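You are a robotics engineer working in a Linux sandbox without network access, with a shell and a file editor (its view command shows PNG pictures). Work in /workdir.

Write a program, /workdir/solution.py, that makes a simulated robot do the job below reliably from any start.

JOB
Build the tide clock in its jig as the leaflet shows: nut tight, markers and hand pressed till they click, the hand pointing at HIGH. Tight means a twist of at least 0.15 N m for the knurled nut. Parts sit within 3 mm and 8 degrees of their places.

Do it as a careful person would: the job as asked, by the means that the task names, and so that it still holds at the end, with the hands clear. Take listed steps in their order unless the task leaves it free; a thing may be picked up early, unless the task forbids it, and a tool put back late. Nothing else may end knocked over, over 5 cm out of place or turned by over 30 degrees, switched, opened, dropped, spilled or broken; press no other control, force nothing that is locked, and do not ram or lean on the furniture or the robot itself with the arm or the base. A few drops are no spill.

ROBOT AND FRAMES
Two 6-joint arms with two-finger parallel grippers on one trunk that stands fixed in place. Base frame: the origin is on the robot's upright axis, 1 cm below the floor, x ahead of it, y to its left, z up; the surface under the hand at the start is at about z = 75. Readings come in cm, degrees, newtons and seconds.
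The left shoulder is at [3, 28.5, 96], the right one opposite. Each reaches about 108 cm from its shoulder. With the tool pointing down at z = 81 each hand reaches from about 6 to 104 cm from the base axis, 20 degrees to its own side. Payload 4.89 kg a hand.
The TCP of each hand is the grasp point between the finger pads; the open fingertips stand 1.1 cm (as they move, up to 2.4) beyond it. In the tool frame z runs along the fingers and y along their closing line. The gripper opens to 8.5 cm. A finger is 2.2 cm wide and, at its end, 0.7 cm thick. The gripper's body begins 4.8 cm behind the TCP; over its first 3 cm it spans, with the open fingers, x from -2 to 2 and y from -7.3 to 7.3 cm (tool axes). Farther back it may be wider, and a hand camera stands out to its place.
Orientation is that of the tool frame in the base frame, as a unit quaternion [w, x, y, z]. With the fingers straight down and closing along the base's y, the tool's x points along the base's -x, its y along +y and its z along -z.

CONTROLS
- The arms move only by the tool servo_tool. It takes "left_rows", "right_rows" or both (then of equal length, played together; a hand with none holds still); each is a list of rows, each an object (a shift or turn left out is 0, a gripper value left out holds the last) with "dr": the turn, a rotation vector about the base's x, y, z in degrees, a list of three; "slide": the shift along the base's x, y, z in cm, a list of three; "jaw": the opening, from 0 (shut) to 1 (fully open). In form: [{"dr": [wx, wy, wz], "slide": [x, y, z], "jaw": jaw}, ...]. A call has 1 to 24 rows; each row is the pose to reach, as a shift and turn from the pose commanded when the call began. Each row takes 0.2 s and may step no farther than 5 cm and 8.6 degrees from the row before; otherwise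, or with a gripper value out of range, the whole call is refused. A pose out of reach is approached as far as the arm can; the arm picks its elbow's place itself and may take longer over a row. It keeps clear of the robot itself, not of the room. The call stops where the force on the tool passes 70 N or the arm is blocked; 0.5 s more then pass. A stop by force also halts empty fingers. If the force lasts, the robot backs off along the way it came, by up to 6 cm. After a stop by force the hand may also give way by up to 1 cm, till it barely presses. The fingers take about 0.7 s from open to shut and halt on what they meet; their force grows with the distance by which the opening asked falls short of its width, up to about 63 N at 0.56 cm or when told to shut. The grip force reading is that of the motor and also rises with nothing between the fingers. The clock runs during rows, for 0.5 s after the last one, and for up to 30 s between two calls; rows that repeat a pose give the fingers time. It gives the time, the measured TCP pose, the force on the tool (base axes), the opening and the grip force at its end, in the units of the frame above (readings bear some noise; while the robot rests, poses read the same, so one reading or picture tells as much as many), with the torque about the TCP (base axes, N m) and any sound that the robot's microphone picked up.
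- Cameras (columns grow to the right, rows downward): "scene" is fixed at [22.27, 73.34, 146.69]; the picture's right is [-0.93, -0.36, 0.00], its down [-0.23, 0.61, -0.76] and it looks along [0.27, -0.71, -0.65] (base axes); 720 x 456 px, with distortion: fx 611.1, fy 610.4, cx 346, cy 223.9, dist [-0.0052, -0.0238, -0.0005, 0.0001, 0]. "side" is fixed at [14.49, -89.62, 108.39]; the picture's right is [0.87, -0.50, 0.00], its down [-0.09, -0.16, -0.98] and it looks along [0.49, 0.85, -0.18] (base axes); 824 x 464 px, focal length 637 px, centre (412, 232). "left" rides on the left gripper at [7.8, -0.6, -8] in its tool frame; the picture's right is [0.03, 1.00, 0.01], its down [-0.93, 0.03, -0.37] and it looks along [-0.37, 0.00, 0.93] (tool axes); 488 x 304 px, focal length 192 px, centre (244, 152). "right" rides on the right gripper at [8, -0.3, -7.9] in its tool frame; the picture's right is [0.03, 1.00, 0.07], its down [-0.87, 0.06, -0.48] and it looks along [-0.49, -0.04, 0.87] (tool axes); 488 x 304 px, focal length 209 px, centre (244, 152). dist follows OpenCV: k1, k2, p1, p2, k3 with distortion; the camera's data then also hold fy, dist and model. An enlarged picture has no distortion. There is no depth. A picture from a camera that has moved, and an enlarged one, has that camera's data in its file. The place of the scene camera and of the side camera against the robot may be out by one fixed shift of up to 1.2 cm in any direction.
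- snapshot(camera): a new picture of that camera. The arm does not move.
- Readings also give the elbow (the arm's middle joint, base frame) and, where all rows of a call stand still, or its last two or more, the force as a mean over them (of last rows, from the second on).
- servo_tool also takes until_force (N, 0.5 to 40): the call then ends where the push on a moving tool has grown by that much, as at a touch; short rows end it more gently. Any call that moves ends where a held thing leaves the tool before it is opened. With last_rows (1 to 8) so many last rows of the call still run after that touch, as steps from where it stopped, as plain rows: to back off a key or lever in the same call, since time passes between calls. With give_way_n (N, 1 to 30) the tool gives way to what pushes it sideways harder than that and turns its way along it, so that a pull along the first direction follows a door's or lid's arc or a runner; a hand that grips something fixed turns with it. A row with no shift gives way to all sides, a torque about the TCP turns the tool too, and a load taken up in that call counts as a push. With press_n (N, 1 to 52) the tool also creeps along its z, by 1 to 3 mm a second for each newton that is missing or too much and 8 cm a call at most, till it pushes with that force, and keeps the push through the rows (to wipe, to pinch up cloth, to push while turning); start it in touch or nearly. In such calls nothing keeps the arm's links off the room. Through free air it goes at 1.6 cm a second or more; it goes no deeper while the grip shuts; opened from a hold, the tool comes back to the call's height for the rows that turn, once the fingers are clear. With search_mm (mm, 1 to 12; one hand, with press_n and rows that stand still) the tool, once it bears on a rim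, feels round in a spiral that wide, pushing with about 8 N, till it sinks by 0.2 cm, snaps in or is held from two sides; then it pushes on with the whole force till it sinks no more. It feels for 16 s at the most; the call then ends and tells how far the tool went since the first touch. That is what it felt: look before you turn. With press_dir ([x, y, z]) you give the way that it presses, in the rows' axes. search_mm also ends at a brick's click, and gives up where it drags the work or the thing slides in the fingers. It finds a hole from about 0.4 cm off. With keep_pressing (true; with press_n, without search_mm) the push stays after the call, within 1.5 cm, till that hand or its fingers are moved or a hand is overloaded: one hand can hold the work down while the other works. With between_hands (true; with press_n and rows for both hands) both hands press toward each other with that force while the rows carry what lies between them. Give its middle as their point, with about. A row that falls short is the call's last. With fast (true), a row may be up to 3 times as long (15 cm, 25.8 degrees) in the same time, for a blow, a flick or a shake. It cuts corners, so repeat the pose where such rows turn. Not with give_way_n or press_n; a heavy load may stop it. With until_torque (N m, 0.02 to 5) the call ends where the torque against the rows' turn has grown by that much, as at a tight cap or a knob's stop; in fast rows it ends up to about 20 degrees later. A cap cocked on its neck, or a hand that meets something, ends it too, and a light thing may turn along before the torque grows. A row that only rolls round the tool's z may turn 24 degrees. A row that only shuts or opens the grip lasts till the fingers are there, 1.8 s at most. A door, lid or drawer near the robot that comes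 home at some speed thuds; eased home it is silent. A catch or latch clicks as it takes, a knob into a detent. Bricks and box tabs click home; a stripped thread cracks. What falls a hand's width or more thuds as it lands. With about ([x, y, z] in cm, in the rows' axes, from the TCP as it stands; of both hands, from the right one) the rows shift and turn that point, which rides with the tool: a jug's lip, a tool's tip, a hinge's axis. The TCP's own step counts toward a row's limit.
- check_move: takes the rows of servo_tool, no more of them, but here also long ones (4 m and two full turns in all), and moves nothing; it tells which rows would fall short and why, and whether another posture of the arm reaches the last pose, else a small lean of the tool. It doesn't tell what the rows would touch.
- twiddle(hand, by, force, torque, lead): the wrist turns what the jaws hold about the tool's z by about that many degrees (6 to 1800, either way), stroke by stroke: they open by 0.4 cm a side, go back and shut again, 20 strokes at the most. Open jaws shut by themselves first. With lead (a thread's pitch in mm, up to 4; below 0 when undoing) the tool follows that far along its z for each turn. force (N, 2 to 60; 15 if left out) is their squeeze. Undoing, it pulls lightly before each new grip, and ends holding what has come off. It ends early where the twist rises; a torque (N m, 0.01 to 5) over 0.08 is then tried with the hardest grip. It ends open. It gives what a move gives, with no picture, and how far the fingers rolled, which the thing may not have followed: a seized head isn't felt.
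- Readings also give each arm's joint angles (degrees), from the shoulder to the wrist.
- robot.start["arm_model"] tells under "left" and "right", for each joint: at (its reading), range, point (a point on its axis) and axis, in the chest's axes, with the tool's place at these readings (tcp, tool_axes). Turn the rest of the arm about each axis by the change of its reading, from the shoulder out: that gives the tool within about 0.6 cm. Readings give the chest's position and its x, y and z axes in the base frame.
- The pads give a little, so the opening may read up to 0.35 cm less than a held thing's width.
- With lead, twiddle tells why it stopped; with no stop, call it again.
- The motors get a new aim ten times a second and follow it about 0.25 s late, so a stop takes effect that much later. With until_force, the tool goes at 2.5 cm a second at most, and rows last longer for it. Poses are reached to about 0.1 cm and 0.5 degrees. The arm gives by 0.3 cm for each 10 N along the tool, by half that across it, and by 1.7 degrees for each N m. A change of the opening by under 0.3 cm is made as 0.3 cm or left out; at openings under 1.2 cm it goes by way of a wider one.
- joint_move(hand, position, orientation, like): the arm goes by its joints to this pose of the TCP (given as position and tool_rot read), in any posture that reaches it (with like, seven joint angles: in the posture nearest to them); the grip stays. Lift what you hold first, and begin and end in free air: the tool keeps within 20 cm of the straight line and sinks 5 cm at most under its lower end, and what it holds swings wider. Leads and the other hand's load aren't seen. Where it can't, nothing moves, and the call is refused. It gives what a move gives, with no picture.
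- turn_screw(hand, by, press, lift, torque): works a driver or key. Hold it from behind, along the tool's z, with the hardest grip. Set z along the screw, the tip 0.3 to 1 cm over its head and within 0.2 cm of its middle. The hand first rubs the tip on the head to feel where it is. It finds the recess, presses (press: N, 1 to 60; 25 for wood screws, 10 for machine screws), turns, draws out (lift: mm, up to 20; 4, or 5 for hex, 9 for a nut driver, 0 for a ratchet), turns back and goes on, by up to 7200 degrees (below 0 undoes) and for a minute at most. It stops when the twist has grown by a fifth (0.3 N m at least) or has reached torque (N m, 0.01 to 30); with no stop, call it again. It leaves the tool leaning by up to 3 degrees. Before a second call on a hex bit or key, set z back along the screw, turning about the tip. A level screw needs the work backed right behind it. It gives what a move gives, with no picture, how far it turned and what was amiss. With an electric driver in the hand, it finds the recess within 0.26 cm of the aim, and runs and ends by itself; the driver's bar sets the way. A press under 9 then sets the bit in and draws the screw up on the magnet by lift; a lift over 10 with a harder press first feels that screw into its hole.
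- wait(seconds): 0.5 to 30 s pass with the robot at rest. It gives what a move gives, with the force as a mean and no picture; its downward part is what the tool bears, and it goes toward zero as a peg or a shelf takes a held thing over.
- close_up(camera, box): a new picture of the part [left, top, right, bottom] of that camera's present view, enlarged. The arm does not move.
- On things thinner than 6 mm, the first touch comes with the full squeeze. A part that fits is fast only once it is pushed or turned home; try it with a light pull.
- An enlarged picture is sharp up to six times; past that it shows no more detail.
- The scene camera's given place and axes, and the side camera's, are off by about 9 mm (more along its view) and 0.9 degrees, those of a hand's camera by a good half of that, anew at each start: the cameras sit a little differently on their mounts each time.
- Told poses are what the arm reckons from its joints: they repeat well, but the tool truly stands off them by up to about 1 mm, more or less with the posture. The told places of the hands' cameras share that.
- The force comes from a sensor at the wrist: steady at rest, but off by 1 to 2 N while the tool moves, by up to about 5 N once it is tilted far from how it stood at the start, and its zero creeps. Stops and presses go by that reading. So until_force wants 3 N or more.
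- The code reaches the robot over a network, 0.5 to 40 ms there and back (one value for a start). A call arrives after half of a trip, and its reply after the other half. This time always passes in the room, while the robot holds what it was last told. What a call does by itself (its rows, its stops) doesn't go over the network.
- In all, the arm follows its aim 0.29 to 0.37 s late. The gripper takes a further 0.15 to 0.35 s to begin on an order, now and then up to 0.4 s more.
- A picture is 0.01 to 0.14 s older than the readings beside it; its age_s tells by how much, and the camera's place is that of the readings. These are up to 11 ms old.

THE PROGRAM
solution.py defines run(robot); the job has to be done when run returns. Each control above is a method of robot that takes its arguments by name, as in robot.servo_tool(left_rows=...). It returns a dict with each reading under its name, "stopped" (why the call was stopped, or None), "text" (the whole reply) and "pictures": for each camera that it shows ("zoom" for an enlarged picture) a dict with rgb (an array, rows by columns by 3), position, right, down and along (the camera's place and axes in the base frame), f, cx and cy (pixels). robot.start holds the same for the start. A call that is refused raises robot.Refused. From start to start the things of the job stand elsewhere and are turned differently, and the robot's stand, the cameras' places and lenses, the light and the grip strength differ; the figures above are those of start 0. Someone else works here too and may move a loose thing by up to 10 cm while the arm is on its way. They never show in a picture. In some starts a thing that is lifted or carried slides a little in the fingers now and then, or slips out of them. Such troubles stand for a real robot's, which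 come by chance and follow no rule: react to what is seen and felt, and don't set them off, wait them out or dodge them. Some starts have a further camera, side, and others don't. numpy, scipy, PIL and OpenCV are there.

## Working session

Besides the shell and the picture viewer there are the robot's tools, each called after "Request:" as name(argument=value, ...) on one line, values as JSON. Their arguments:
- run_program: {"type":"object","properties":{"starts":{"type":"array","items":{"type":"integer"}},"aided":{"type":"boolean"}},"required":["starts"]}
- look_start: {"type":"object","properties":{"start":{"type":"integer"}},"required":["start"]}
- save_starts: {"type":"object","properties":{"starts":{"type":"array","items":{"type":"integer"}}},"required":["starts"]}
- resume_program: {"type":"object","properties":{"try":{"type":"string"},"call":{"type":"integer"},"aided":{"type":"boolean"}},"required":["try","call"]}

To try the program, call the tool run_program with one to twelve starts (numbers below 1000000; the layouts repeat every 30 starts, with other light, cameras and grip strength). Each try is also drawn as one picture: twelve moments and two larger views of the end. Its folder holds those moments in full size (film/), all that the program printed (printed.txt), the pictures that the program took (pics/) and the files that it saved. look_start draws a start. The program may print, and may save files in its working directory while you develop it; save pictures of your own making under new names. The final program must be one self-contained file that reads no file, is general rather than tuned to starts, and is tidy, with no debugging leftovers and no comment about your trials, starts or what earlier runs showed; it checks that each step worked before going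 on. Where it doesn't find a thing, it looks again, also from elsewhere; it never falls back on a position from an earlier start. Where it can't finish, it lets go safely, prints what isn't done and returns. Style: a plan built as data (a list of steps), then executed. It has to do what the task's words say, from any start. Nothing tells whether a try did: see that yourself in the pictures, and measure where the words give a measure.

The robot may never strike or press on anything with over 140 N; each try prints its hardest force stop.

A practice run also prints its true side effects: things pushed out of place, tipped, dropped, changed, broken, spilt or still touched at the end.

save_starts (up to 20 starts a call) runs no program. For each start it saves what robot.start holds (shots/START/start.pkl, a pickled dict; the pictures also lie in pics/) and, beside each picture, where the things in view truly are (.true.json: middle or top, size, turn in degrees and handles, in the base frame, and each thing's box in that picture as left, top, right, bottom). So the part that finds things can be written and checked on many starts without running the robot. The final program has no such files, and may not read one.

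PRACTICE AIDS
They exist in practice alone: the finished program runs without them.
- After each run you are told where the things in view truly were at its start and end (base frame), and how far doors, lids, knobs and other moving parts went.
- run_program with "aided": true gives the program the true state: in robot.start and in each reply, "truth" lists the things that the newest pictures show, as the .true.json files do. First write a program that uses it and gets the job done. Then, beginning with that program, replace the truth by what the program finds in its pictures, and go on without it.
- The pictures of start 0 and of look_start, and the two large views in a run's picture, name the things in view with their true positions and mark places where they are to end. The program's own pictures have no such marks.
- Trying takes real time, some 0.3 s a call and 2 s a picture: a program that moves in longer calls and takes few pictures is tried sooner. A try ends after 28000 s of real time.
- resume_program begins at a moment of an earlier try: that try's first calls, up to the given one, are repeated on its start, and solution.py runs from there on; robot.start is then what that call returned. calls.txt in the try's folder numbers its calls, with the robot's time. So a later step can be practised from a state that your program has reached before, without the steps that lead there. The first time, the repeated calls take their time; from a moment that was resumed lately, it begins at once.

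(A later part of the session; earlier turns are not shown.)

```bash
cd /workdir; cat src/65_dial.py src/70_job.py src/80_run.py
```

```text
# ---------------------------------------------------------------- carrying the dial between both hands

SPREAD = 7.0                                # the fingers' opening along the dial's edge
SQUEEZE = 11.0                              # newtons
SAFE_OVERHANG = 2.2                         # how far the dial may be slid on its block
DIAL_ENTRY = SPINDLE_TOP - CASE_HEIGHT
# How far a hand leans outward and along the edge, and how high over the dial's underside its fingers' corners bear.
STANCES = ((12, 0, -0.25), (4, 0, -0.25), (12, 7, -0.1), (12, -7, -0.1), (25, 0, 0.35), (10, 0, 0.8), (40, 0, 0.4),
           (0, 10, 0.4), (0, -10, 0.4), (-4, 0, 0.85))


def edge_grip(scale, side, facing, lean, sway, level):
    """The dial's pose in the frame of a hand that bears on one edge, its camera facing in (1) or out (-1)."""
    R = turn(Y * lean) @ turn(X * sway) @ tool(90 - 90 * facing)
    corners = box((0.75 * facing,), (-SPREAD / 2, SPREAD / 2), (fingertip(SPREAD) - 0.35,)) @ R.T
    corner = corners[corners[:, 2].argmax()] * [1, 0, 1]
    hand = Pose(np.array([scale * DIAL_HALF + 0.35, 0, level - scale * DIAL_THICK]) - corner, R)
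    return hand.holding(Pose(np.zeros(3), turn(-Z * side), scale))


def inward(grip):
    """The direction from a hand to the dial's middle, in the tool's frame."""
    return unit(grip.p - grip.axis * (grip.p @ grip.axis))


def apart(grips, gap):
    return {arm: grip.shifted(gap * inward(grip)) for arm, grip in grips.items()}


def dial_ways(bench, start, goal):
    """The corners of the dial's way over the spindle, turning either way round."""
    top = max(start.p[2] + 2.0, goal.p[2] + 2.0, bench.jig.world(Z * (SPINDLE_TOP + DIAL_THICK))[2] + 1.8)
    angle = wrap(goal.yaw - start.yaw)
    for whole in (angle, angle - 360 * np.sign(angle))[:1 + (abs(angle) > 150)]:
        yield tuple(Pose(np.r_[start.towards(goal, t).p[:2], top], turn(Z * (start.yaw + t * whole)), start.s)
                    for t in (0, 0.5, 1))


def dial_plans(bench, start, goal, limit):
    """Grips for both hands with the way on which they can carry the dial, the surest first.

    The line between the hands turns by no more than `limit` degrees from straight across.
    """
    obstacles, plans = bench.obstacles(DIAL_BODY), []
    for way, side in itertools.product(dial_ways(bench, start, goal), (0, 90, 180, 270)):
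        stations, options = glide(start, (start,) + way + (goal,), 4.0), {}
        crossing = max(abs(wrap(station.yaw + side - 90)) for station in stations)
        corners = np.vstack([station.world(DIAL_BODY) for station in glide(way[0], way, 4.0)])
        if crossing > limit or obstacles.distance(corners).min() < 0.5:
            continue
        for arm in bench.rig.arms:
            options[arm] = []
            for (rank, stance), facing in itertools.product(enumerate(STANCES), (1, -1)):
                grip = edge_grip(start.s, side + 90 - 90 * arm.sign, facing, *stance)
                first, last = (end.holder(grip.shifted(gap * inward(grip))) for end, gap in ((start, 1.2), (goal, 0.4)))
                poses = [first.shifted(4 * Z), first] + [station.holder(grip) for station in stations] + [last]
                if (all(map(arm.reaches, poses)) and np.abs(np.diff([arm.roll(pose) for pose in poses])).max() < 90
                        and all(obstacles.room(arm, pose, SPREAD) > 0.1 for pose in poses)):
                    options[arm].append((rank, grip, poses))
        for left, right in itertools.product(*options.values()):
            plans.append((left[0] + right[0] + (crossing / 60) ** 2, way, left, right))
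    for _, way, left, right in sorted(plans, key=lambda plan: plan[0]):
        if all(bench.rig.can_follow({arm: thinned(arm.path(arm.aim, poses[0]), 6) + thinned(poses[phase::3], 18)
                                     for arm, (_, _, poses) in zip(bench.rig.arms, (left, right))})
               for phase in range(3)):
            note("dial plan", _, left[0], right[0], left[2][0], right[2][0])
            yield {bench.left: left[1], bench.right: right[1]}, way


def next_dial_move(bench, seat):
    """Grips, way, goal and height of first touch for the dial's next move, if both hands can get at it.

    That is to its seat, or first a turn on the spot where the arms would cross too far. Where the dial's block
    leaves the fingers no room, they let it slide down the last bit of the spindle.
    """
    dial = bench.dial
    angle = wrap(seat.yaw - dial.yaw)
    for to_seat, on_the_spot, short in ((110, 55, 0), (140, 100, 0), (180, 180, 0), (180, 0, 1.2)):
        turns = [(dial.spun(step * np.sign(angle)), on_the_spot, 0.5) for step in np.arange(abs(angle), 15, -10)]
        for goal, limit, entry in [(seat.shifted(short * Z), to_seat, DIAL_ENTRY - short)] + turns:
            for grips, way in dial_plans(bench, dial, goal, limit):
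                return grips, way, goal, entry
    return None


def coax_dial(bench):
    """Slides the dial a little over its block with the left hand, to bring it into the right one's reach."""
    arm, dial, obstacles = bench.left, bench.dial, bench.obstacles(DIAL_BODY)
    for side in sorted((0, 90, 180, 270), key=lambda side: dial.spun(side).local(bench.right.shoulder)[0])[:2]:
        outward = dial.spun(side).R[:, 0]
        goal = dial.shifted(-2 * outward)
        poses = [dial.holder(edge_grip(dial.s, side, facing, lean, 0, 0.3)).shifted(1.2 * outward)
                 for lean in (0, -8, -16) for facing in (1, -1)]
        poses = [pose for pose in poses if obstacles.crowding(arm, pose, SPREAD) < np.inf]
        if poses and np.abs((goal.p - bench.pedestal.p) @ bench.jig.R).max() < SAFE_OVERHANG:
            if not arm.go(bench.hover(arm, poses, 4.0, SPREAD), stride=0.4, until_force=5):
                raise Setback("the fingers met something beside the dial")
            arm.go(*(arm.aim.shifted(-depth * outward) for depth in (3.2, 2.2)), stride=0.25)
            arm.shift(4 * Z, stride=0.8)
            bench.dial = goal
            return
    raise Setback("the hands cannot both get at the dial")


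def squeezing_force(grips, unloaded):
    return np.mean([(unloaded[arm] - arm.pose.R.T @ arm.force) @ inward(grip) for arm, grip in grips.items()])


def squeeze(rig, grips, dial, unloaded):
    """Moves the hands together or apart till they hold the dial firmly; returns the new grips."""
    for _ in range(12):
        force = squeezing_force(grips, unloaded)
        note("squeeze", force)
        if abs(force - SQUEEZE) < 2.5:
            return grips
        grips = apart(grips, np.clip((force - SQUEEZE) / 35, -0.2, 0.2))
        rig.play({arm: [dial.holder(grip)] * 2 for arm, grip in grips.items()})
    raise Setback("the dial is not between the hands")


def dial_in_view(arm, expected):
    """The dial's pose as the camera of a hand at its edge sees it."""
    pose, share = fit([arm.picture()], expected, face_outline, (0.3, 0.3, 0.1, 1, 1, 2, 0), (8, 4, 2, 2))
    note("dial in view", pose.p - expected.p, turn_between(expected.R, pose.R), share)
    if share < 0.5:
        raise Setback("the dial is not where it should be")
    return pose


def flank_dial(bench, grips):
    """Lowers the hands on either side of the dial."""
    wide = {arm: bench.dial.holder(grip) for arm, grip in apart(grips, 1.2).items()}
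    for arm, pose in wide.items():
        bench.travel(arm, pose.shifted(4 * Z), SPREAD)
    if norm(dial_in_view(bench.left, bench.dial).p - bench.dial.p) > 0.4:
        raise Setback("the dial has been moved")
    if not bench.rig.play({arm: glide(arm.aim, (pose,), 0.4) for arm, pose in wide.items()}, until_force=5):
        raise Setback("the fingers met something beside the dial")


def move_dial(bench, grips, way, goal, entry):
    """Takes the dial between both hands and sets it down at the goal, or else back where it was."""
    rig, start, passed = bench.rig, bench.dial, []
    flank_dial(bench, grips)
    unloaded = {arm: arm.pose.R.T @ arm.force for arm in grips}
    bench.left.dial = bench.right.dial = None
    try:
        rig.play({arm: glide(arm.aim, (start.holder(grip),), 0.25) for arm, grip in grips.items()})
        grips = squeeze(rig, grips, start, unloaded)
        for corner in way:
            carry(rig, grips, corner, stride=0.8)
            passed.append(corner)
            grips = squeeze(rig, grips, corner, unloaded)
        seen = dial_in_view(bench.left, way[-1])
        grips = {arm: arm.aim.holding(seen) for arm in grips}
        if not feel_in(rig, grips, goal, entry, 0.4, -0.3):
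            raise Setback("the dial did not go into its place")
        bench.dial = goal
    except Setback:
        if passed and squeezing_force(grips, unloaded) > SQUEEZE / 3:
            carry(rig, grips, *passed[::-1], stride=0.8)
            feel_in(rig, grips, start, 0.5, np.inf, -0.3)
        raise
    finally:
        aside = {arm: arm.aim.shifted(-0.85 * arm.aim.R @ inward(grip)) for arm, grip in grips.items()}
        rig.play({arm: glide(arm.aim, (pose, pose.shifted(6 * Z)), 0.5) for arm, pose in aside.items()})


# ---------------------------------------------------------------- the steps of the job

NUT_START, NUT_TORQUE, THREAD_PITCH = 0.85, 0.25, 1.0   # cm over the dial's face, N m, mm
HAND_LOOSE, HAND_SEAT = 1.57, 1.17                      # cm over the dial's face
HARDEST_PRESS = 58.0
ATTEMPTS = 7

Step = collections.namedtuple("Step", "title action arguments", defaults=[()])


def fit_movement(bench):
    part = bring(bench, "movement", None)
    let_go(bench.arm)
    views = from_two_sides(bench, bench.arm, bench.jig.p + 2 * Z, 22, 13)
    part.pose, share = fit(views, part.pose, movement_outline, (0.3, 0.3, 0.3, 3, 3, 3, 0), (8, 4, 2, 2), "hues")
    off = bench.jig.holding(part.pose)
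    note("movement sits", off, share)
    if share < 0.4 or norm(off.p[:2]) > 0.35 or off.p[2] > 0.3 or norm(turn_between(np.eye(3), off.R)) > 4:
        raise Setback("the movement does not sit in the jig's pocket")
    part.fitted = True


def fit_dial(bench):
    seat = Pose(bench.jig.world(Z * (CASE_HEIGHT + DIAL_THICK)), bench.jig.R, bench.scale)
    seat.p[:2] = (seat.p[:2] + bench.parts[0].pose.world(Z * THREAD_TOP)[:2]) / 2
    for _ in range(7):
        bench.park(bench.right)
        bench.arm = bench.left
        try:
            measure_dial(bench, bench.left)
        except Setback:
            find_dial(bench, bench.left)
            measure_dial(bench, bench.left)
        note("dial off", seat.holding(bench.dial))
        if norm(bench.dial.p - seat.p) < 0.3 and norm(turn_between(bench.dial.R, seat.R)) < 2.5:
            return
        move = next_dial_move(bench, seat)
        if move:
            move_dial(bench, *move)
        else:
            coax_dial(bench)
    raise Setback("the dial does not lie in the jig")


def waiting(bench, name):
    """The part of this name that stands at its seat and is not yet made fast, if there is one."""
    return next((part for part in bench.parts if part.name == name and not part.fitted), None)


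def set_in(bench, name, place):
    """Sets a part loosely at its place on the dial, unless it is there already."""
    part = waiting(bench, name)
    if not part:
        part = bring(bench, name, place)
        let_go(bench.arm)
    part.pose = part.seat = bench.seat(place)
    return part


def fit_washer(bench):
    part = set_in(bench, "washer", np.zeros(3))
    if not stands_there(bench.look(bench.arm, part.middle, 19, 6, Z - 0.3 * X), part, 0.45):
        raise Setback("the washer does not lie on the dial")
    part.fitted = True


def feel_nut(arm):
    """The height of the nut's top, felt with the fingers on either side of the spindle."""
    arm.shift(1.5 * Z, stride=0.8)
    arm.set_jaws(1.35)
    arm.shift(-1.5 * Z, stride=0.2, until_force=4)
    top = arm.pose.world(pad_rim(arm.opening))[:, 2].min()
    note("nut top", top - arm.dial.p[2] - arm.dial.s * (WASHER_THICK + NUT_THICK))
    arm.shift(3 * Z, stride=0.8)
    return top


def fit_nut(bench):
    part = waiting(bench, "nut") or bring(bench, "nut", Z * NUT_START)
    arm, height = bench.arm, NUT_START
    R = tool(arm.aim.yaw + 180)
    if not arm.held:
        bench.travel(arm, pinch(bench.dial.world(4 * Z), R, 0.25, 2 * NUT_RADIUS))
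    arm.held = part.grip = None
    part.pose = part.seat = bench.seat(Z * WASHER_THICK)
    for _ in range(7):
        arm.go(pinch(bench.dial.world(Z * (height + 0.48)), R, 0.25, 2 * NUT_RADIUS), stride=0.25,
               opening=2 * NUT_RADIUS + 0.9)
        reply = bench.rig.call("twiddle", hand=arm.side, by=1800, force=20, torque=NUT_TORQUE, lead=THREAD_PITCH)
        arm.aim, height = arm.pose, max(WASHER_THICK, height - 0.3)
        arm.set_jaws(2 * NUT_RADIUS + 0.9)
        if "torque asked" in str(reply["stopped"]):
            break
    else:
        raise Setback("the nut does not come tight")
    if feel_nut(arm) > part.pose.world(Z * NUT_THICK)[2] + 0.4:
        raise Setback("the nut is not down on the washer")
    bench.left.dial = bench.right.dial = None
    measure_dial(bench, arm)
    part.fitted = True


def push_till_click(rig, arm, part):
    """Presses down harder and harder till the part has clicked, and eases off again."""
    start = arm.pose
    unloaded = arm.force[2] - 25 * (start.p[2] - arm.aim.p[2])
    while rig.clicks == part.clicks and arm.force[2] - unloaded < HARDEST_PRESS and start.p[2] - arm.pose.p[2] < 1.0:
        if not arm.shift(-0.3 * Z):
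            break
    arm.go(Pose(np.r_[arm.aim.p[:2], arm.pose.p[2]], arm.aim.R), stride=0.8)


def press_home(bench, part, height, travel):
    """Presses a part home with the shut fingers, unless it has clicked already or has more than `travel` to go."""
    rig, arm, top = bench.rig, bench.arm, part.pose.world(Z * height)
    if rig.clicks == part.clicks:
        if bench.touch(arm, top, part) < top[2] + travel:
            note("proud", arm.pose.world(pad_rim(0.0))[:, 2].min() - top[2])
            push_till_click(rig, arm, part)
        note("pressed", arm.pose.world(pad_rim(0.0))[:, 2].min() - top[2])
        arm.shift(3 * Z)
    if rig.clicks == part.clicks:
        part.seat = None
        raise Setback("the %s did not click" % part.name)
    part.fitted = True


def fit_marker(bench, hour, colour):
    press_home(bench, set_in(bench, colour + " marker", HOURS[hour]), HEAD_HEIGHT, 0.6)


def hand_error(bench, view):
    """The angle from HIGH to where the hand on the spindle points."""
    seat, along = bench.seat(Z * HAND_SEAT), np.linspace(2.2, 4.6, 12)[:, None]
    reddest = max(ring(1.0, 0.0, 180), key=lambda way: tint_at(view, seat.world(along * way + 0.2 * Z)) @ [1.0, 0.2])
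    fits = (fit_part([view], "hand", seat.spun(spin), (0.1, 0.1, 0, 0, 0, 5, 0), (8, 4, 2, 2))
            for spin in (0, heading(reddest)))
    hand, share = max(fits, key=lambda found: found[1])
    note("hand", seat.holding(hand), share)
    if share < 0.6:
        raise Setback("the hand is not seen on the spindle")
    return wrap(hand.yaw - seat.yaw)


def grip_on_spindle(bench, arm, middle, radius, sides):
    """Grips the round part whose middle has this pose, with the tool turned from it by one of these angles."""
    width = 2 * radius * bench.scale
    poses = [pinch(middle.p, tool(middle.yaw + side), 0.3, width) for side in sides]
    pose = bench.hover(arm, [pose for pose in poses if abs(arm.roll(pose)) < 140], 2.8, width + 1.2)
    arm.go(pose, stride=0.25)
    arm.set_jaws(0.0)
    if abs(arm.opening - width) > 0.35:
        raise Setback("the part on the spindle was not gripped")


def leave_spindle(arm):
    arm.set_jaws(arm.opening + 1.2)
    arm.shift(3 * Z, stride=0.8)


def aim_hand(bench, arm, part):
    """Turns the gripped hand till the camera shows it pointing at HIGH."""
    for _ in range(4):
        error = hand_error(bench, arm.picture(part.pose.p, 10))
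        if abs(error) < 1.5:
            return
        arm.go(Pose(arm.aim.p, turn(-error * Z) @ arm.aim.R), sweep=3.0)
        part.pose = part.seat = bench.seat(Z * HAND_SEAT)
    raise Setback("the hand could not be aimed")


def fit_hand(bench):
    """Sets the hand on loosely, aims it and presses it home without letting go, for it cannot be turned later."""
    part, seat = set_in(bench, "hand", Z * HAND_LOOSE), bench.seat(Z * HAND_SEAT)
    arm = bench.arm
    part.pose = part.seat = seat.spun(hand_error(bench, bench.look(arm, seat.p, 19, 14, Z - 0.1 * X)))
    if bench.rig.clicks == part.clicks:
        grip_on_spindle(bench, arm, part.pose.shifted(0.8 * bench.scale * Z), HUB_RADIUS, (90, -90, 60, -60))
        aim_hand(bench, arm, part)
        push_till_click(bench.rig, arm, part)
        leave_spindle(arm)
    press_home(bench, part, HUB_HEIGHT, 0.75)


def settle_clock(bench):
    """Feels whether the clock is right down in the jig; if not, it is set in anew by its nut."""
    arm, hand = bench.arm, bench.parts[-1]
    top = hand.pose.world(Z * HUB_HEIGHT)
    proud = bench.touch(arm, top, hand) - top[2]
    note("hub top", proud)
    arm.shift(3 * Z)
    if proud > 0.27:
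        raised = bench.dial.shifted(proud * Z)
        grip_on_spindle(bench, arm, raised.shifted(0.66 * Z), NUT_RADIUS, (0, 180))
        feel_in(bench.rig, {arm: arm.pose.holding(raised)}, bench.dial, POCKET_HEIGHT, 0.1, -0.25)
        leave_spindle(arm)
        raise Setback("the clock does not lie right down in the jig")


def inspect(bench, markers):
    """Checks in a last look that every marker and the hand are as the leaflet shows."""
    view = bench.look(bench.arm, bench.dial.p, 26, 20, Z - 0.1 * X)
    for hour, colour in markers:
        if marker_colour(tint_at(view, bench.dial.world(HOURS[hour] + ring(0.5, 1.3, 12)))) != colour:
            raise Setback("the marker at %d o'clock is not %s" % (hour or 12, colour))
    if abs(hand_error(bench, view)) > 7:
        raise Setback("the hand does not point at HIGH")


def is_at_seat(bench, part):
    if part.kind in ("marker", "hand") and bench.rig.clicks > part.clicks:
        return True
    view, seated = bench.look(bench.arm, part.seat.p, 22, 9), Part(part.kind, part.seat)
    return stands_there(view, seated) and unlikeness(tint_at(view, seated.middle + ring(0.62)), part.name) < 1.4


def free_hand(bench, arm):
    """Lays down what the hand carries, or else opens it and lifts it off the work."""
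    part = arm.held
    if part and arm.opening > HANDLING[part.kind].width * bench.scale - 0.35:
        arm.shift(Z * np.clip(bench.table + 12 - arm.pose.p[2], 0, 4), stride=0.8)
        lay_down(bench, arm)
        return
    if part:
        part.pose = arm.pose.carrying(part.grip)
        arm.held = part.grip = None
    if arm.pose.p[2] < bench.table + 12:
        arm.set_jaws(arm.opening + 0.6)
        arm.shift(4 * Z, stride=0.8)
        arm.aim = arm.pose


def recover(bench):
    """Frees the hands after a setback and drops what is no longer sure."""
    for arm in bench.rig.arms:
        free_hand(bench, arm)
    for part in [part for part in bench.parts if not part.fitted]:
        if part.seat and part.name in TINTS and is_at_seat(bench, part):
            part.pose = part.seat
        else:
            forget(bench, part)


def assembly(marker_steps):
    """The leaflet's steps in their order."""
    markers = [marker for step in marker_steps for marker in step]
    return [Step("set the movement into the jig", fit_movement),
            Step("lay the dial over the movement", fit_dial),
            Step("look over the small parts", look_over_parts),
            Step("put the washer on", fit_washer),
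            Step("screw the nut tight", fit_nut),
            *(Step("press the %s marker in at %d o'clock" % (colour, hour or 12), fit_marker, (hour, colour))
              for hour, colour in markers),
            Step("press the hand on, pointing at HIGH", fit_hand),
            Step("check that the clock lies in the jig", settle_clock),
            Step("check the finished clock", inspect, (markers,))]


def persist(bench, step):
    """Carries out one step, trying again after setbacks."""
    for attempt in range(ATTEMPTS):
        try:
            if attempt:
                recover(bench)
            return step.action(bench, *step.arguments)
        except bench.rig.mishaps as setback:
            print("%s: %s" % (step.title, setback))
            note("SETBACK", step.title, repr(setback), where(setback))
    raise Setback("could not " + step.title)


def stand_down(bench):
    """Lets go of everything and takes both hands away from the work."""
    for action, arm in itertools.product((free_hand, Bench.park), bench.rig.arms):
        try:
            action(bench, arm)
        except bench.rig.mishaps as setback:
            print("While standing down: %s" % setback)


def run(robot):
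    bench = Bench(robot)
    plan = [Step("find the dial, the jig and the leaflet", take_stock), Step("build the clock", None)]
    try:
        plan = assembly(persist(bench, plan[0]))
        while plan:
            persist(bench, plan[0])
            plan.pop(0)
        print("The tide clock is built.")
    except Setback as setback:
        print("Stopped: %s. Not done: %s." % (setback, "; ".join(step.title for step in plan)))
    finally:
        stand_down(bench)
```

Request:
run_program(starts=[78,83,84,85,88,89,90,91,92,93])

```text
start 78: the program ran to its end; ended at 1057 s after 676 calls; force stops 0; side effects: none; picture: runs/039_start78/film.png
truly, at the start (base frame, cm): clock movement middle [44.5, 27.7, 76.1], turned 176.0 degrees; tide dial middle [61.8, 37.4, 78.5], turned 172.0 degrees; dial washer middle [57.3, -1.9, 75.2], turned -22.0 degrees; sea glass marker middle [66.7, -6.9, 75.4], turned 150.0 degrees; sea glass marker middle [61.7, -10.7, 75.4], turned 32.0 degrees; sea glass marker middle [66.5, -22.2, 74.5], turned 31.0 degrees; sea glass marker middle [57.2, -23.9, 74.5], turned 132.0 degrees; sea glass marker middle [79.4, -11.5, 74.5], turned 2.0 degrees; sea glass marker middle [62.2, -6.4, 75.4], turned -179.0 degrees; sea glass marker middle [67.2, -2.6, 75.4], turned 29.0 degrees; sea glass marker middle [66.2, -11.2, 75.4], turned 23.0 degrees; sea glass marker middle [68.5, 2.3, 74.5], turned 43.0 degrees; sea glass marker middle [71.2, -7.4, 75.4], turned -11.0 degrees; sea glass marker middle [46.2, 13.2, 74.5], turned 105.0 degrees; sea glass marker middle [73.3, -23.1, 74.5], turned 32.0 degrees; knurled nut middle [49.4, 3.9, 74.1], turned 87.0 degrees
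truly, at the end (base frame, cm): clock movement middle [62.9, 13.9, 77.3], turned -87.0 degrees; tide dial middle [61.8, 13.8, 77.0], turned -87.0 degrees; dial washer middle [61.7, 13.8, 77.7], turned -3.0 degrees; sea glass marker middle [68.6, 14.2, 77.8], turned 138.0 degrees; sea glass marker middle [67.9, 10.7, 77.8], turned 51.0 degrees; sea glass marker middle [58.7, 7.7, 77.8], turned 157.0 degrees; sea glass marker middle [61.4, 20.6, 77.8], turned 138.0 degrees; sea glass marker middle [56.1, 10.1, 77.8], turned 108.0 degrees; sea glass marker middle [65.5, 8.1, 77.8], turned -160.0 degrees; sea glass marker middle [55.0, 13.4, 77.8], turned 48.0 degrees; sea glass marker middle [55.7, 16.9, 77.8], turned -19.0 degrees; sea glass marker middle [64.8, 19.9, 77.8], turned -176.0 degrees; sea glass marker middle [62.1, 7.0, 77.8], turned 8.0 degrees; sea glass marker middle [67.5, 17.5, 77.8], turned 124.0 degrees; sea glass marker middle [58.0, 19.5, 77.8], turned -132.0 degrees; knurled nut middle [61.8, 13.8, 78.3], turned 124.0 degrees
DONE

start 83: the program ran to its end; ended at 1066 s after 675 calls; force stops 0; side effects: none; picture: runs/039_start83/film.png
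truly, at the start (base frame, cm): clock movement middle [36.4, 11.2, 77.3], turned -81.0 degrees; tide dial middle [41.2, 45.3, 80.0], turned -60.0 degrees; dial washer middle [46.7, -0.7, 76.4], turned 24.0 degrees; sea glass marker middle [57.2, -7.3, 76.6], turned -172.0 degrees; sea glass marker middle [56.7, -3.2, 76.6], turned -13.0 degrees; sea glass marker middle [51.8, -20.7, 75.7], turned -99.0 degrees; sea glass marker middle [52.1, -16.2, 75.7], turned 9.0 degrees; sea glass marker middle [68.3, -9.0, 75.7], turned 11.0 degrees; sea glass marker middle [57.4, 6.5, 75.7], turned -114.0 degrees; sea glass marker middle [62.1, -10.9, 76.6], turned 22.0 degrees; sea glass marker middle [52.3, -3.8, 76.6], turned -107.0 degrees; sea glass marker middle [63.7, 10.2, 75.7], turned 124.0 degrees; sea glass marker middle [61.0, -2.6, 76.6], turned -111.0 degrees; sea glass marker middle [50.0, 5.6, 75.7], turned 121.0 degrees; sea glass marker middle [52.9, -7.9, 76.6], turned 20.0 degrees; knurled nut middle [33.7, -5.0, 75.4], turned -1.0 degrees
truly, at the end (base frame, cm): clock movement middle [51.2, 17.7, 78.4], turned -84.0 degrees; tide dial middle [50.0, 17.6, 78.2], turned -84.0 degrees; dial washer middle [50.0, 17.5, 78.8], turned 53.0 degrees; sea glass marker middle [56.6, 18.3, 78.9], turned 179.0 degrees; sea glass marker middle [56.0, 14.9, 78.9], turned 23.0 degrees; sea glass marker middle [53.9, 12.3, 78.9], turned -162.0 degrees; sea glass marker middle [49.4, 24.1, 78.9], turned 156.0 degrees; sea glass marker middle [47.3, 11.6, 78.9], turned 128.0 degrees; sea glass marker middle [44.7, 13.7, 78.9], turned 156.0 degrees; sea glass marker middle [43.5, 16.9, 78.9], turned 59.0 degrees; sea glass marker middle [44.0, 20.3, 78.9], turned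 -101.0 degrees; sea glass marker middle [55.4, 21.4, 78.9], turned -95.0 degrees; sea glass marker middle [50.7, 11.0, 78.9], turned -104.0 degrees; sea glass marker middle [52.7, 23.6, 78.9], turned -39.0 degrees; sea glass marker middle [46.2, 22.9, 78.9], turned 22.0 degrees; knurled nut middle [50.1, 17.6, 79.4], turned -58.0 degrees
DONE

start 84: the program ran to its end; ended at 1187 s after 774 calls; force stops 0; side effects: none; picture: runs/039_start84/film.png
truly, at the start (base frame, cm): clock movement middle [33.0, 23.1, 77.0], turned -179.0 degrees; tide dial middle [50.5, 29.1, 79.4], turned -176.0 degrees; dial washer middle [47.5, -7.7, 76.1], turned -163.0 degrees; sea glass marker middle [58.3, -19.2, 76.4], turned 103.0 degrees; sea glass marker middle [50.5, -1.9, 75.4], turned 125.0 degrees; sea glass marker middle [78.1, -16.5, 75.5], turned -10.0 degrees; sea glass marker middle [52.9, -24.1, 75.5], turned -61.0 degrees; sea glass marker middle [53.5, -15.4, 76.4], turned 102.0 degrees; sea glass marker middle [53.1, -11.1, 76.4], turned 40.0 degrees; sea glass marker middle [57.9, -15.0, 76.4], turned 30.0 degrees; sea glass marker middle [67.7, -13.4, 75.5], turned 160.0 degrees; sea glass marker middle [65.7, -0.3, 75.5], turned 69.0 degrees; sea glass marker middle [66.7, -4.2, 75.5], turned 180.0 degrees; sea glass marker middle [61.6, -6.1, 76.4], turned -110.0 degrees; sea glass marker middle [57.5, -10.7, 76.4], turned 147.0 degrees; knurled nut middle [47.4, -10.1, 75.5], turned -168.0 degrees
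truly, at the end (base frame, cm): clock movement middle [52.7, 10.2, 78.2], turned -85.0 degrees; tide dial middle [51.6, 10.0, 77.9], turned -84.0 degrees; dial washer middle [51.6, 10.1, 78.6], turned -178.0 degrees; sea glass marker middle [58.2, 10.7, 78.7], turned 93.0 degrees; sea glass marker middle [46.1, 6.2, 78.7], turned -88.0 degrees; sea glass marker middle [48.8, 4.0, 78.7], turned 20.0 degrees; sea glass marker middle [50.9, 16.7, 78.7], turned 170.0 degrees; sea glass marker middle [55.5, 4.6, 78.7], turned 122.0 degrees; sea glass marker middle [57.7, 7.3, 78.7], turned 60.0 degrees; sea glass marker middle [44.9, 9.4, 78.7], turned 21.0 degrees; sea glass marker middle [54.3, 16.1, 78.7], turned 50.0 degrees; sea glass marker middle [57.0, 13.9, 78.7], turned -69.0 degrees; sea glass marker middle [52.2, 3.4, 78.7], turned -100.0 degrees; sea glass marker middle [47.7, 15.5, 78.7], turned -90.0 degrees; sea glass marker middle [45.5, 12.8, 78.7], turned -162.0 degrees; knurled nut middle [51.5, 10.1, 79.1], turned 75.0 degrees
set the movement into the jig: the left arm was stopped on its way
press the aqua marker in at 4 o'clock: the aqua marker is no longer where it was
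press the aqua marker in at 4 o'clock: the fingers met something beside the aqua marker
press the aqua marker in at 4 o'clock: the fingers met something beside the aqua marker
DONE

start 85: the program ran to its end; ended at 1033 s after 665 calls; force stops 0; side effects: none; picture: runs/039_start85/film.png
truly, at the start (base frame, cm): clock movement middle [25.5, 16.9, 76.2], turned -16.0 degrees; tide dial middle [45.8, 31.1, 78.6], turned 11.0 degrees; dial washer middle [30.5, -3.7, 75.3], turned -167.0 degrees; sea glass marker middle [35.7, -3.4, 75.5], turned -118.0 degrees; sea glass marker middle [35.5, -7.7, 75.5], turned -177.0 degrees; sea glass marker middle [47.0, -27.3, 74.6], turned 23.0 degrees; sea glass marker middle [35.3, -11.9, 75.5], turned 9.0 degrees; sea glass marker middle [35.2, -16.1, 75.5], turned -95.0 degrees; sea glass marker middle [58.0, 5.9, 74.6], turned 147.0 degrees; sea glass marker middle [39.6, -16.3, 75.5], turned -66.0 degrees; sea glass marker middle [53.5, -10.9, 74.6], turned -112.0 degrees; sea glass marker middle [52.0, -0.7, 74.6], turned 168.0 degrees; sea glass marker middle [56.3, -0.8, 74.6], turned -156.0 degrees; sea glass marker middle [39.9, -7.8, 75.5], turned 139.0 degrees; sea glass marker middle [39.8, -12.1, 75.5], turned 151.0 degrees; knurled nut middle [30.5, -7.3, 74.6], turned 20.0 degrees
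truly, at the end (base frame, cm): clock movement middle [46.0, 13.6, 77.3], turned -91.0 degrees; tide dial middle [44.9, 13.7, 77.1], turned -90.0 degrees; dial washer middle [44.9, 13.6, 77.8], turned -170.0 degrees; sea glass marker middle [51.5, 13.7, 77.8], turned -118.0 degrees; sea glass marker middle [48.2, 7.9, 77.8], turned -176.0 degrees; sea glass marker middle [39.1, 10.4, 77.8], turned -45.0 degrees; sea glass marker middle [44.9, 7.0, 77.8], turned 10.0 degrees; sea glass marker middle [50.6, 10.4, 77.8], turned -49.0 degrees; sea glass marker middle [41.6, 7.9, 77.8], turned -85.0 degrees; sea glass marker middle [38.2, 13.7, 77.8], turned -65.0 degrees; sea glass marker middle [50.6, 17.0, 77.8], turned -77.0 degrees; sea glass marker middle [48.2, 19.4, 77.8], turned -14.0 degrees; sea glass marker middle [44.9, 20.3, 77.8], turned -89.0 degrees; sea glass marker middle [41.6, 19.4, 77.8], turned 153.0 degrees; sea glass marker middle [39.1, 17.0, 77.8], turned 166.0 degrees; knurled nut middle [44.9, 13.7, 78.3], turned -103.0 degrees
DONE

start 88: the program ran to its end; ended at 1261 s after 810 calls; force stops 0; side effects: none; picture: runs/039_start88/film.png
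truly, at the start (base frame, cm): clock movement middle [36.0, 35.9, 75.6], turned -100.0 degrees; tide dial middle [51.2, 28.7, 77.9], turned 90.0 degrees; dial washer middle [38.2, -3.8, 74.6], turned 171.0 degrees; sea glass marker middle [49.0, -11.2, 74.9], turned -163.0 degrees; sea glass marker middle [44.3, -11.6, 74.9], turned 138.0 degrees; sea glass marker middle [58.5, -25.7, 74.0], turned -3.0 degrees; sea glass marker middle [42.3, -27.5, 74.0], turned 49.0 degrees; sea glass marker middle [63.0, -13.1, 74.0], turned -35.0 degrees; sea glass marker middle [48.2, -2.4, 74.9], turned -87.0 degrees; sea glass marker middle [44.0, -7.2, 74.9], turned 21.0 degrees; sea glass marker middle [48.6, -6.8, 74.9], turned 129.0 degrees; sea glass marker middle [58.1, -0.5, 74.0], turned 38.0 degrees; sea glass marker middle [58.3, -9.5, 74.0], turned 68.0 degrees; sea glass marker middle [58.0, 4.7, 74.2], turned 1.0 degrees; sea glass marker middle [70.4, -18.2, 74.0], turned 107.0 degrees; knurled nut middle [32.1, 2.4, 73.6], turned 92.0 degrees
truly, at the end (base frame, cm): clock movement middle [47.6, 11.5, 76.8], turned -90.0 degrees; tide dial middle [46.5, 11.5, 76.5], turned -91.0 degrees; dial washer middle [46.4, 11.5, 77.2], turned -176.0 degrees; sea glass marker middle [53.4, 11.4, 77.3], turned -164.0 degrees; sea glass marker middle [52.4, 7.9, 77.3], turned 167.0 degrees; sea glass marker middle [42.9, 5.5, 77.3], turned 120.0 degrees; sea glass marker middle [46.6, 18.4, 77.3], turned 58.0 degrees; sea glass marker middle [40.4, 8.1, 77.3], turned -45.0 degrees; sea glass marker middle [49.9, 5.4, 77.3], turned -103.0 degrees; sea glass marker middle [39.5, 11.6, 77.3], turned 20.0 degrees; sea glass marker middle [40.5, 15.0, 77.3], turned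 72.0 degrees; sea glass marker middle [52.5, 14.9, 77.3], turned 67.0 degrees; sea glass marker middle [46.4, 4.6, 77.3], turned -66.0 degrees; sea glass marker middle [43.1, 17.5, 77.3], turned 178.0 degrees; sea glass marker middle [50.0, 17.5, 77.3], turned 116.0 degrees; knurled nut middle [46.4, 11.5, 77.8], turned -66.0 degrees
press the aqua marker in at 8 o'clock: the aqua marker was not gripped
press the hand on, pointing at HIGH: the left arm was stopped on its way
DONE

start 89: the program ran to its end; ended at 1105 s after 716 calls; force stops 0; side effects: none; picture: runs/039_start89/film.png
truly, at the start (base frame, cm): clock movement middle [47.2, 22.5, 75.7], turned 65.0 degrees; tide dial middle [62.8, 26.1, 78.1], turned -121.0 degrees; dial washer middle [54.5, -12.4, 74.7], turned -161.0 degrees; sea glass marker middle [60.4, -15.2, 75.0], turned -59.0 degrees; sea glass marker middle [59.1, -3.0, 74.1], turned 123.0 degrees; sea glass marker middle [82.6, -21.2, 74.1], turned -179.0 degrees; sea glass marker middle [64.8, -14.4, 75.0], turned -93.0 degrees; sea glass marker middle [62.0, -23.7, 75.0], turned -42.0 degrees; sea glass marker middle [76.8, -7.3, 74.1], turned 131.0 degrees; sea glass marker middle [70.0, -17.8, 75.0], turned -137.0 degrees; sea glass marker middle [65.6, -18.7, 75.0], turned -3.0 degrees; sea glass marker middle [64.7, -4.9, 74.1], turned 5.0 degrees; sea glass marker middle [77.8, -17.0, 74.1], turned 20.0 degrees; sea glass marker middle [61.2, -19.5, 75.0], turned 119.0 degrees; sea glass marker middle [63.7, -31.6, 74.1], turned 73.0 degrees; knurled nut middle [42.1, -6.1, 73.7], turned 26.0 degrees
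truly, at the end (base frame, cm): clock movement middle [64.1, 8.8, 76.8], turned -88.0 degrees; tide dial middle [62.9, 8.8, 76.6], turned -88.0 degrees; dial washer middle [62.9, 8.8, 77.3], turned -148.0 degrees; sea glass marker middle [69.6, 9.0, 77.4], turned -87.0 degrees; sea glass marker middle [66.5, 3.1, 77.4], turned 93.0 degrees; sea glass marker middle [57.1, 5.2, 77.4], turned -86.0 degrees; sea glass marker middle [63.1, 2.0, 77.4], turned -120.0 degrees; sea glass marker middle [68.8, 5.6, 77.4], turned 50.0 degrees; sea glass marker middle [59.7, 2.8, 77.4], turned 167.0 degrees; sea glass marker middle [56.1, 8.6, 77.4], turned -120.0 degrees; sea glass marker middle [59.3, 14.5, 77.4], turned 15.0 degrees; sea glass marker middle [66.0, 14.8, 77.4], turned -58.0 degrees; sea glass marker middle [62.6, 15.6, 77.4], turned -162.0 degrees; sea glass marker middle [56.9, 12.0, 77.4], turned 166.0 degrees; sea glass marker middle [68.6, 12.4, 77.4], turned -117.0 degrees; knurled nut middle [62.9, 8.8, 77.8], turned -58.0 degrees
DONE

start 90: the program ran to its end; ended at 1173 s after 714 calls; force stops 0; side effects: none; picture: runs/039_start90/film.png
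truly, at the start (base frame, cm): clock movement middle [39.4, 19.2, 77.3], turned 13.0 degrees; tide dial middle [58.3, 31.4, 79.7], turned -14.0 degrees; dial washer middle [55.5, -9.3, 76.4], turned -175.0 degrees; sea glass marker middle [58.5, -22.4, 76.7], turned -84.0 degrees; sea glass marker middle [51.9, -21.8, 76.2], turned 117.0 degrees; sea glass marker middle [64.5, -29.4, 75.8], turned -3.0 degrees; sea glass marker middle [64.3, -14.8, 76.7], turned -51.0 degrees; sea glass marker middle [68.7, -15.6, 76.7], turned -166.0 degrees; sea glass marker middle [69.0, -4.1, 75.8], turned 162.0 degrees; sea glass marker middle [56.2, -15.4, 76.2], turned 2.0 degrees; sea glass marker middle [67.2, -24.0, 76.7], turned -150.0 degrees; sea glass marker middle [69.4, -11.4, 76.7], turned 20.0 degrees; sea glass marker middle [68.0, -19.8, 76.7], turned -25.0 degrees; sea glass marker middle [60.7, -9.9, 76.7], turned -138.0 degrees; sea glass marker middle [63.6, -19.0, 76.7], turned 121.0 degrees; knurled nut middle [41.9, -2.0, 75.4], turned 170.0 degrees
truly, at the end (base frame, cm): clock movement middle [61.0, 8.1, 78.5], turned -88.0 degrees; tide dial middle [59.8, 8.1, 78.3], turned -88.0 degrees; dial washer middle [59.9, 8.1, 78.9], turned -160.0 degrees; sea glass marker middle [66.5, 8.3, 79.0], turned -51.0 degrees; sea glass marker middle [54.2, 4.5, 79.0], turned -176.0 degrees; sea glass marker middle [56.7, 2.2, 79.0], turned 153.0 degrees; sea glass marker middle [60.1, 1.4, 79.0], turned -47.0 degrees; sea glass marker middle [65.7, 5.0, 79.0], turned -132.0 degrees; sea glass marker middle [63.4, 2.4, 79.0], turned 132.0 degrees; sea glass marker middle [53.2, 7.8, 79.0], turned -132.0 degrees; sea glass marker middle [62.9, 14.0, 79.0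], turned -118.0 degrees; sea glass marker middle [65.5, 11.6, 79.0], turned 6.0 degrees; sea glass marker middle [59.6, 14.7, 79.0], turned -38.0 degrees; sea glass marker middle [53.9, 11.2, 79.0], turned 165.0 degrees; sea glass marker middle [56.3, 13.7, 79.0], turned -176.0 degrees; knurled nut middle [59.8, 8.0, 79.5], turned 63.0 degrees
press the brown marker in at 6 o'clock: the brown marker is no longer where it was
DONE

start 91: the program ran to its end; ended at 1057 s after 656 calls; force stops 0; side effects: none; picture: runs/039_start91/film.png
truly, at the start (base frame, cm): clock movement middle [43.2, 17.7, 77.5], turned 84.0 degrees; tide dial middle [64.6, 22.9, 79.9], turned 15.0 degrees; dial washer middle [47.6, -17.5, 76.5], turned -27.0 degrees; sea glass marker middle [58.2, -18.5, 76.8], turned 119.0 degrees; sea glass marker middle [53.3, -17.8, 76.8], turned -180.0 degrees; sea glass marker middle [73.5, -36.8, 75.8], turned 80.0 degrees; sea glass marker middle [56.9, -40.6, 75.8], turned -168.0 degrees; sea glass marker middle [71.0, -25.7, 75.8], turned -71.0 degrees; sea glass marker middle [56.9, -27.8, 76.8], turned 133.0 degrees; sea glass marker middle [62.5, -23.8, 76.8], turned 156.0 degrees; sea glass marker middle [57.6, -23.1, 76.8], turned 77.0 degrees; sea glass marker middle [73.3, -9.3, 75.8], turned -31.0 degrees; sea glass marker middle [52.7, -22.5, 76.8], turned -9.0 degrees; sea glass marker middle [52.0, -27.1, 76.8], turned -129.0 degrees; sea glass marker middle [83.2, -30.7, 75.8], turned 45.0 degrees; knurled nut middle [47.3, -21.2, 75.8], turned -8.0 degrees
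truly, at the end (base frame, cm): clock movement middle [61.8, -2.7, 78.8], turned -93.0 degrees; tide dial middle [60.5, -2.6, 78.5], turned -93.0 degrees; dial washer middle [60.5, -2.6, 79.3], turned 42.0 degrees; sea glass marker middle [67.9, -2.9, 79.4], turned 116.0 degrees; sea glass marker middle [66.7, -6.6, 79.4], turned -166.0 degrees; sea glass marker middle [53.9, -6.0, 79.4], turned 176.0 degrees; sea glass marker middle [60.8, 4.8, 79.4], turned -152.0 degrees; sea glass marker middle [56.5, -8.8, 79.4], turned -167.0 degrees; sea glass marker middle [63.9, -9.2, 79.4], turned 132.0 degrees; sea glass marker middle [53.1, -2.3, 79.4], turned -176.0 degrees; sea glass marker middle [57.1, 4.0, 79.4], turned 104.0 degrees; sea glass marker middle [64.5, 3.6, 79.4], turned -110.0 degrees; sea glass marker middle [60.2, -10.0, 79.4], turned -26.0 degrees; sea glass marker middle [54.2, 1.4, 79.4], turned -86.0 degrees; sea glass marker middle [67.0, 0.8, 79.4], turned 69.0 degrees; knurled nut middle [60.5, -2.6, 79.9], turned 12.0 degrees
DONE

start 92: the program ran to its end; ended at 1122 s after 683 calls; force stops 0; side effects: none; picture: runs/039_start92/film.png
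truly, at the start (base frame, cm): clock movement middle [28.0, 33.6, 76.1], turned 88.0 degrees; tide dial middle [48.5, 38.8, 78.5], turned -50.0 degrees; dial washer middle [43.1, -3.9, 75.1], turned 165.0 degrees; sea glass marker middle [57.9, -13.9, 75.4], turned -25.0 degrees; sea glass marker middle [44.5, -0.4, 74.4], turned 15.0 degrees; sea glass marker middle [69.0, -14.4, 74.4], turned -94.0 degrees; sea glass marker middle [53.0, -13.6, 75.4], turned -102.0 degrees; sea glass marker middle [47.8, -17.8, 75.4], turned -155.0 degrees; sea glass marker middle [63.0, 4.3, 74.4], turned 38.0 degrees; sea glass marker middle [48.5, -8.5, 75.4], turned -18.0 degrees; sea glass marker middle [48.1, -13.2, 75.4], turned -90.0 degrees; sea glass marker middle [53.7, -4.2, 75.4], turned 128.0 degrees; sea glass marker middle [64.2, -5.9, 74.4], turned -6.0 degrees; sea glass marker middle [53.3, -8.9, 75.4], turned 49.0 degrees; sea glass marker middle [63.1, -23.7, 74.4], turned 12.0 degrees; knurled nut middle [32.2, -0.6, 74.0], turned 74.0 degrees
truly, at the end (base frame, cm): clock movement middle [49.8, 13.2, 77.4], turned -84.0 degrees; tide dial middle [48.6, 13.0, 77.1], turned -84.0 degrees; dial washer middle [48.5, 13.1, 77.9], turned 168.0 degrees; sea glass marker middle [55.9, 13.8, 78.0], turned -5.0 degrees; sea glass marker middle [52.9, 7.1, 78.0], turned -114.0 degrees; sea glass marker middle [45.6, 6.4, 78.0], turned -108.0 degrees; sea glass marker middle [49.3, 5.8, 78.0], turned -97.0 degrees; sea glass marker middle [55.3, 10.0, 78.0], turned -134.0 degrees; sea glass marker middle [42.7, 8.8, 78.0], turned 156.0 degrees; sea glass marker middle [41.3, 12.3, 78.0], turned 3.0 degrees; sea glass marker middle [41.9, 16.1, 78.0], turned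 -55.0 degrees; sea glass marker middle [51.6, 19.7, 78.0], turned 120.0 degrees; sea glass marker middle [47.9, 20.3, 78.0], turned 124.0 degrees; sea glass marker middle [44.3, 19.0, 78.0], turned 70.0 degrees; sea glass marker middle [54.6, 17.3, 78.0], turned -69.0 degrees; knurled nut middle [48.6, 13.1, 78.4], turned 169.0 degrees
press the aqua marker in at 5 o'clock: the fingers met something beside the aqua marker
DONE

start 93: the program ran to its end; ended at 1058 s after 690 calls; force stops 0; side effects: none; picture: runs/039_start93/film.png
truly, at the start (base frame, cm): clock movement middle [44.6, 18.4, 75.7], turned -132.0 degrees; tide dial middle [57.8, 30.4, 78.0], turned -91.0 degrees; dial washer middle [56.3, -13.9, 74.7], turned -165.0 degrees; sea glass marker middle [72.0, -16.7, 75.0], turned -28.0 degrees; sea glass marker middle [62.4, -17.5, 75.0], turned -153.0 degrees; sea glass marker middle [78.1, -27.5, 74.0], turned -15.0 degrees; sea glass marker middle [51.4, -22.6, 74.0], turned -91.0 degrees; sea glass marker middle [67.2, -17.1, 75.0], turned 144.0 degrees; sea glass marker middle [76.7, -9.8, 74.0], turned -144.0 degrees; sea glass marker middle [67.6, -21.7, 75.0], turned 63.0 degrees; sea glass marker middle [81.4, -23.2, 74.0], turned -74.0 degrees; sea glass marker middle [66.8, -12.5, 75.0], turned 110.0 degrees; sea glass marker middle [62.8, -22.1, 75.0], turned 100.0 degrees; sea glass marker middle [62.0, -13.0, 75.0], turned 37.0 degrees; sea glass marker middle [71.0, -32.9, 74.0], turned 9.0 degrees; knurled nut middle [44.2, -15.1, 73.6], turned 157.0 degrees
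truly, at the end (base frame, cm): clock movement middle [64.3, 3.6, 77.0], turned -85.0 degrees; tide dial middle [63.1, 3.5, 76.7], turned -84.0 degrees; dial washer middle [63.1, 3.5, 77.4], turned -147.0 degrees; sea glass marker middle [70.3, 4.2, 77.5], turned -23.0 degrees; sea glass marker middle [69.6, 0.5, 77.5], turned -146.0 degrees; sea glass marker middle [60.1, -3.1, 77.5], turned 111.0 degrees; sea glass marker middle [62.4, 10.7, 77.5], turned -144.0 degrees; sea glass marker middle [67.3, -2.4, 77.5], turned 121.0 degrees; sea glass marker middle [57.2, -0.7, 77.5], turned 145.0 degrees; sea glass marker middle [55.9, 2.8, 77.5], turned 54.0 degrees; sea glass marker middle [66.1, 10.0, 77.5], turned -19.0 degrees; sea glass marker middle [58.9, 9.4, 77.5], turned 132.0 degrees; sea glass marker middle [63.8, -3.7, 77.5], turned 76.0 degrees; sea glass marker middle [56.5, 6.5, 77.5], turned 74.0 degrees; sea glass marker middle [68.9, 7.7, 77.5], turned 104.0 degrees; knurled nut middle [63.1, 3.5, 78.0], turned 173.0 degrees
DONE
```

```bash
cd /workdir; for s in 84 88; do echo "== $s"; grep -n "SETBACK" runs/039_start$s/log.txt | cut -c1-260; done; n=$(grep -n "stopped on its way" runs/039_start84/log.txt | head -1 | cut -d: -f1); sed -n "$((n-8)),$((n+6))p" runs/039_start84/log.txt | cut -c1-420; echo; n=$(grep -n "stopped on its way" runs/039_start88/log.txt | head -1 | cut -d: -f1); sed -n "$((n-8)),$((n+6))p" runs/039_start88/log.txt | cut -c1-420
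```

```text
== 84
59:#65 SETBACK set the movement into the jig Setback('the left arm was stopped on its way') fit_movement bring hover
533:#466 SETBACK press the aqua marker in at 4 o'clock Setback('the aqua marker is no longer where it was') fit_marker set_in bring fetch take
558:#489 SETBACK press the aqua marker in at 4 o'clock Setback('the fingers met something beside the aqua marker') fit_marker set_in bring fetch take
572:#502 SETBACK press the aqua marker in at 4 o'clock Setback('the fingers met something beside the aqua marker') fit_marker set_in bring fetch take
== 88
657:#572 SETBACK press the aqua marker in at 8 o'clock Setback('the aqua marker was not gripped') fit_marker set_in bring fetch take
845:#739 SETBACK press the hand on, pointing at HIGH Setback('the left arm was stopped on its way') fit_hand set_in bring fetch seek examine close_views from_two_sides look hover
#59 take movement <[33.   24.17 74.56] yaw-88.6 tilt0.0> left <[33.   24.17 77.26] yaw91.4 tilt180.0> 20.413 6.497 True
#60   . pic left
#60 stands movement [ 0.02 -0.03  0.  ] 0.737
#61   . t65.0  {'until_force': 4} L[33.04 24.12 77.24] F[-0.3  0.1  0.4] T[-0.01 -0.04 -0.01] w6.52 g0.1 
#62   . t66.2   L[33.04 24.12 77.26] F[0.3 0.3 0.3] T[-0.05  0.05 -0.01] w5.4 g24.8 
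#62 gripped 5.400 5.416
#63   . t68.5   L[32.97 24.14 80.47] F[ 0.   0.4 -0.8] T[-0.03  0.03  0.  ] w5.4 g24.8 
#65   . t69.9   L[37.72 20.59 84.23] F[0.  0.4 0. ] T[-0.07  0.01  0.  ] w4.92 g0.1 {'stopped': 'stopped in row 5 (left hand): the held thing left the tool'}
#65 SETBACK set the movement into the jig Setback('the left arm was stopped on its way') fit_movement bring hover
#66   . t71.2   L[37.72 20.59 84.22] F[ 0.1  0.2 -0.4] T[-0.02  0.02 -0.01] w5.53 g0.0 
#67   . t73.0   L[37.68 20.61 88.21] F[ 0.3 -0.1 -0.6] T[ 0.02  0.07 -0.02] w5.53 g0.0 
#69   . t75.7   L[ 37.54  26.4  101.9 ] F[-0.3  0.8 -0.8] T[-0.12 -0.04 -0.01] w8.51 g0.0 
#70   . pic left
#72   . t79.7   L[36.7  20.66 89.14] F[0.2 0.2 0. ] T[-0.05  0.03  0.01] w8.51 g0.0 
#73   . pic left

#731   . check left hand would fall short: row 20, 21, 22, 23, 24 (row 20: the arm would meet the other arm; short by 1.8 cm and 3.0 degrees; no clear posture reaches the last pose from here; it does with the tool t
#732   . check left hand would fall short: row 20, 21, 22, 23, 24 (row 20: the arm would meet the other arm; short by 2.3 cm and 4.0 degrees; no clear posture reaches the last pose from here; it does with the tool t
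#733   . check left hand would fall short: row 19, 20, 21, 22, 23, 24 (row 19: the arm would meet the other arm; short by 2.5 cm and 4.0 degrees; no clear posture reaches the last pose from here; it does with the to
#734   . check left hand would fall short: row 21, 22, 23, 24 (row 21: the arm would meet the other arm; short by 1.7 cm and 2.0 degrees; no clear posture reaches the last pose from here; it does with the tool turne
#735   . check left hand would fall short: row 20, 21, 22, 23, 24 (row 20: the arm would meet the other arm; short by 1.7 cm and 2.0 degrees; no clear posture reaches the last pose from here; it does with the tool t
#736   . check left hand would fall short: row 20, 21, 22, 23, 24 (row 20: the arm would meet the other arm; short by 1.9 cm and 2.0 degrees; no clear posture reaches the last pose from here; it does with the tool t
#737   . check left hand would fall short: row 19, 20, 21, 22, 23, 24 (row 19: the arm would meet the other arm; short by 2.2 cm and 3.0 degrees; no clear posture reaches the last pose from here; it does with the to
#739 !!  . t1200.6   L[ 30.14 -25.53  84.44] F[-0.2 -1.5 -0.9] T[ 0.21 -0.01  0.  ] w8.53 g0.1 {'stopped': 'stopped in row 14 (left hand): the arm was blocked (arm near the other arm)', 'stops so far': 1}
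#739 SETBACK press the hand on, pointing at HIGH Setback('the left arm was stopped on its way') fit_hand set_in bring fetch seek examine close_views from_two_sides look hover
#740 !!  . t1201.4   L[ 30.27 -25.38  84.45] F[ 0.3  0.1 -0.8] T[0.   0.04 0.01] w8.53 g0.0 {'stops so far': 1}
#741 !!  . t1203.3   L[ 30.28 -25.35  88.44] F[ 0.6 -0.5 -1. ] T[ 0.11  0.1  -0.01] w8.53 g0.2 {'stops so far': 1}
#742   . check left hand would fall short: row 11, 12, 13, 14, 15, 16, 17, 18, 19, 20, 21, 22, 23, 24 (row 11: the arm would meet the other arm; short by 0.6 cm and 5.0 degrees; no clear posture reaches the last pos
#743   . check left hand would fall short: row 11, 12, 13, 14, 15, 16, 17, 18, 19, 20, 21, 22, 23, 24 (row 11: the arm would meet the other arm; short by 0.5 cm and 6.0 degrees; no clear posture reaches the last pos
#744   . check left hand would fall short: row 10, 11, 12, 13, 14, 15, 16, 17, 18, 19, 20, 21, 22, 23, 24 (row 10: the arm would meet the other arm; short by 0.6 cm and 7.0 degrees; no clear posture reaches the last
#745   . check left hand would fall short: row 13, 14, 15, 16, 17, 18, 19, 20, 21, 22, 23, 24 (row 13: the arm would meet the other arm; short by 0.9 cm and 10.0 degrees; no clear posture reaches the last pose from 
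```

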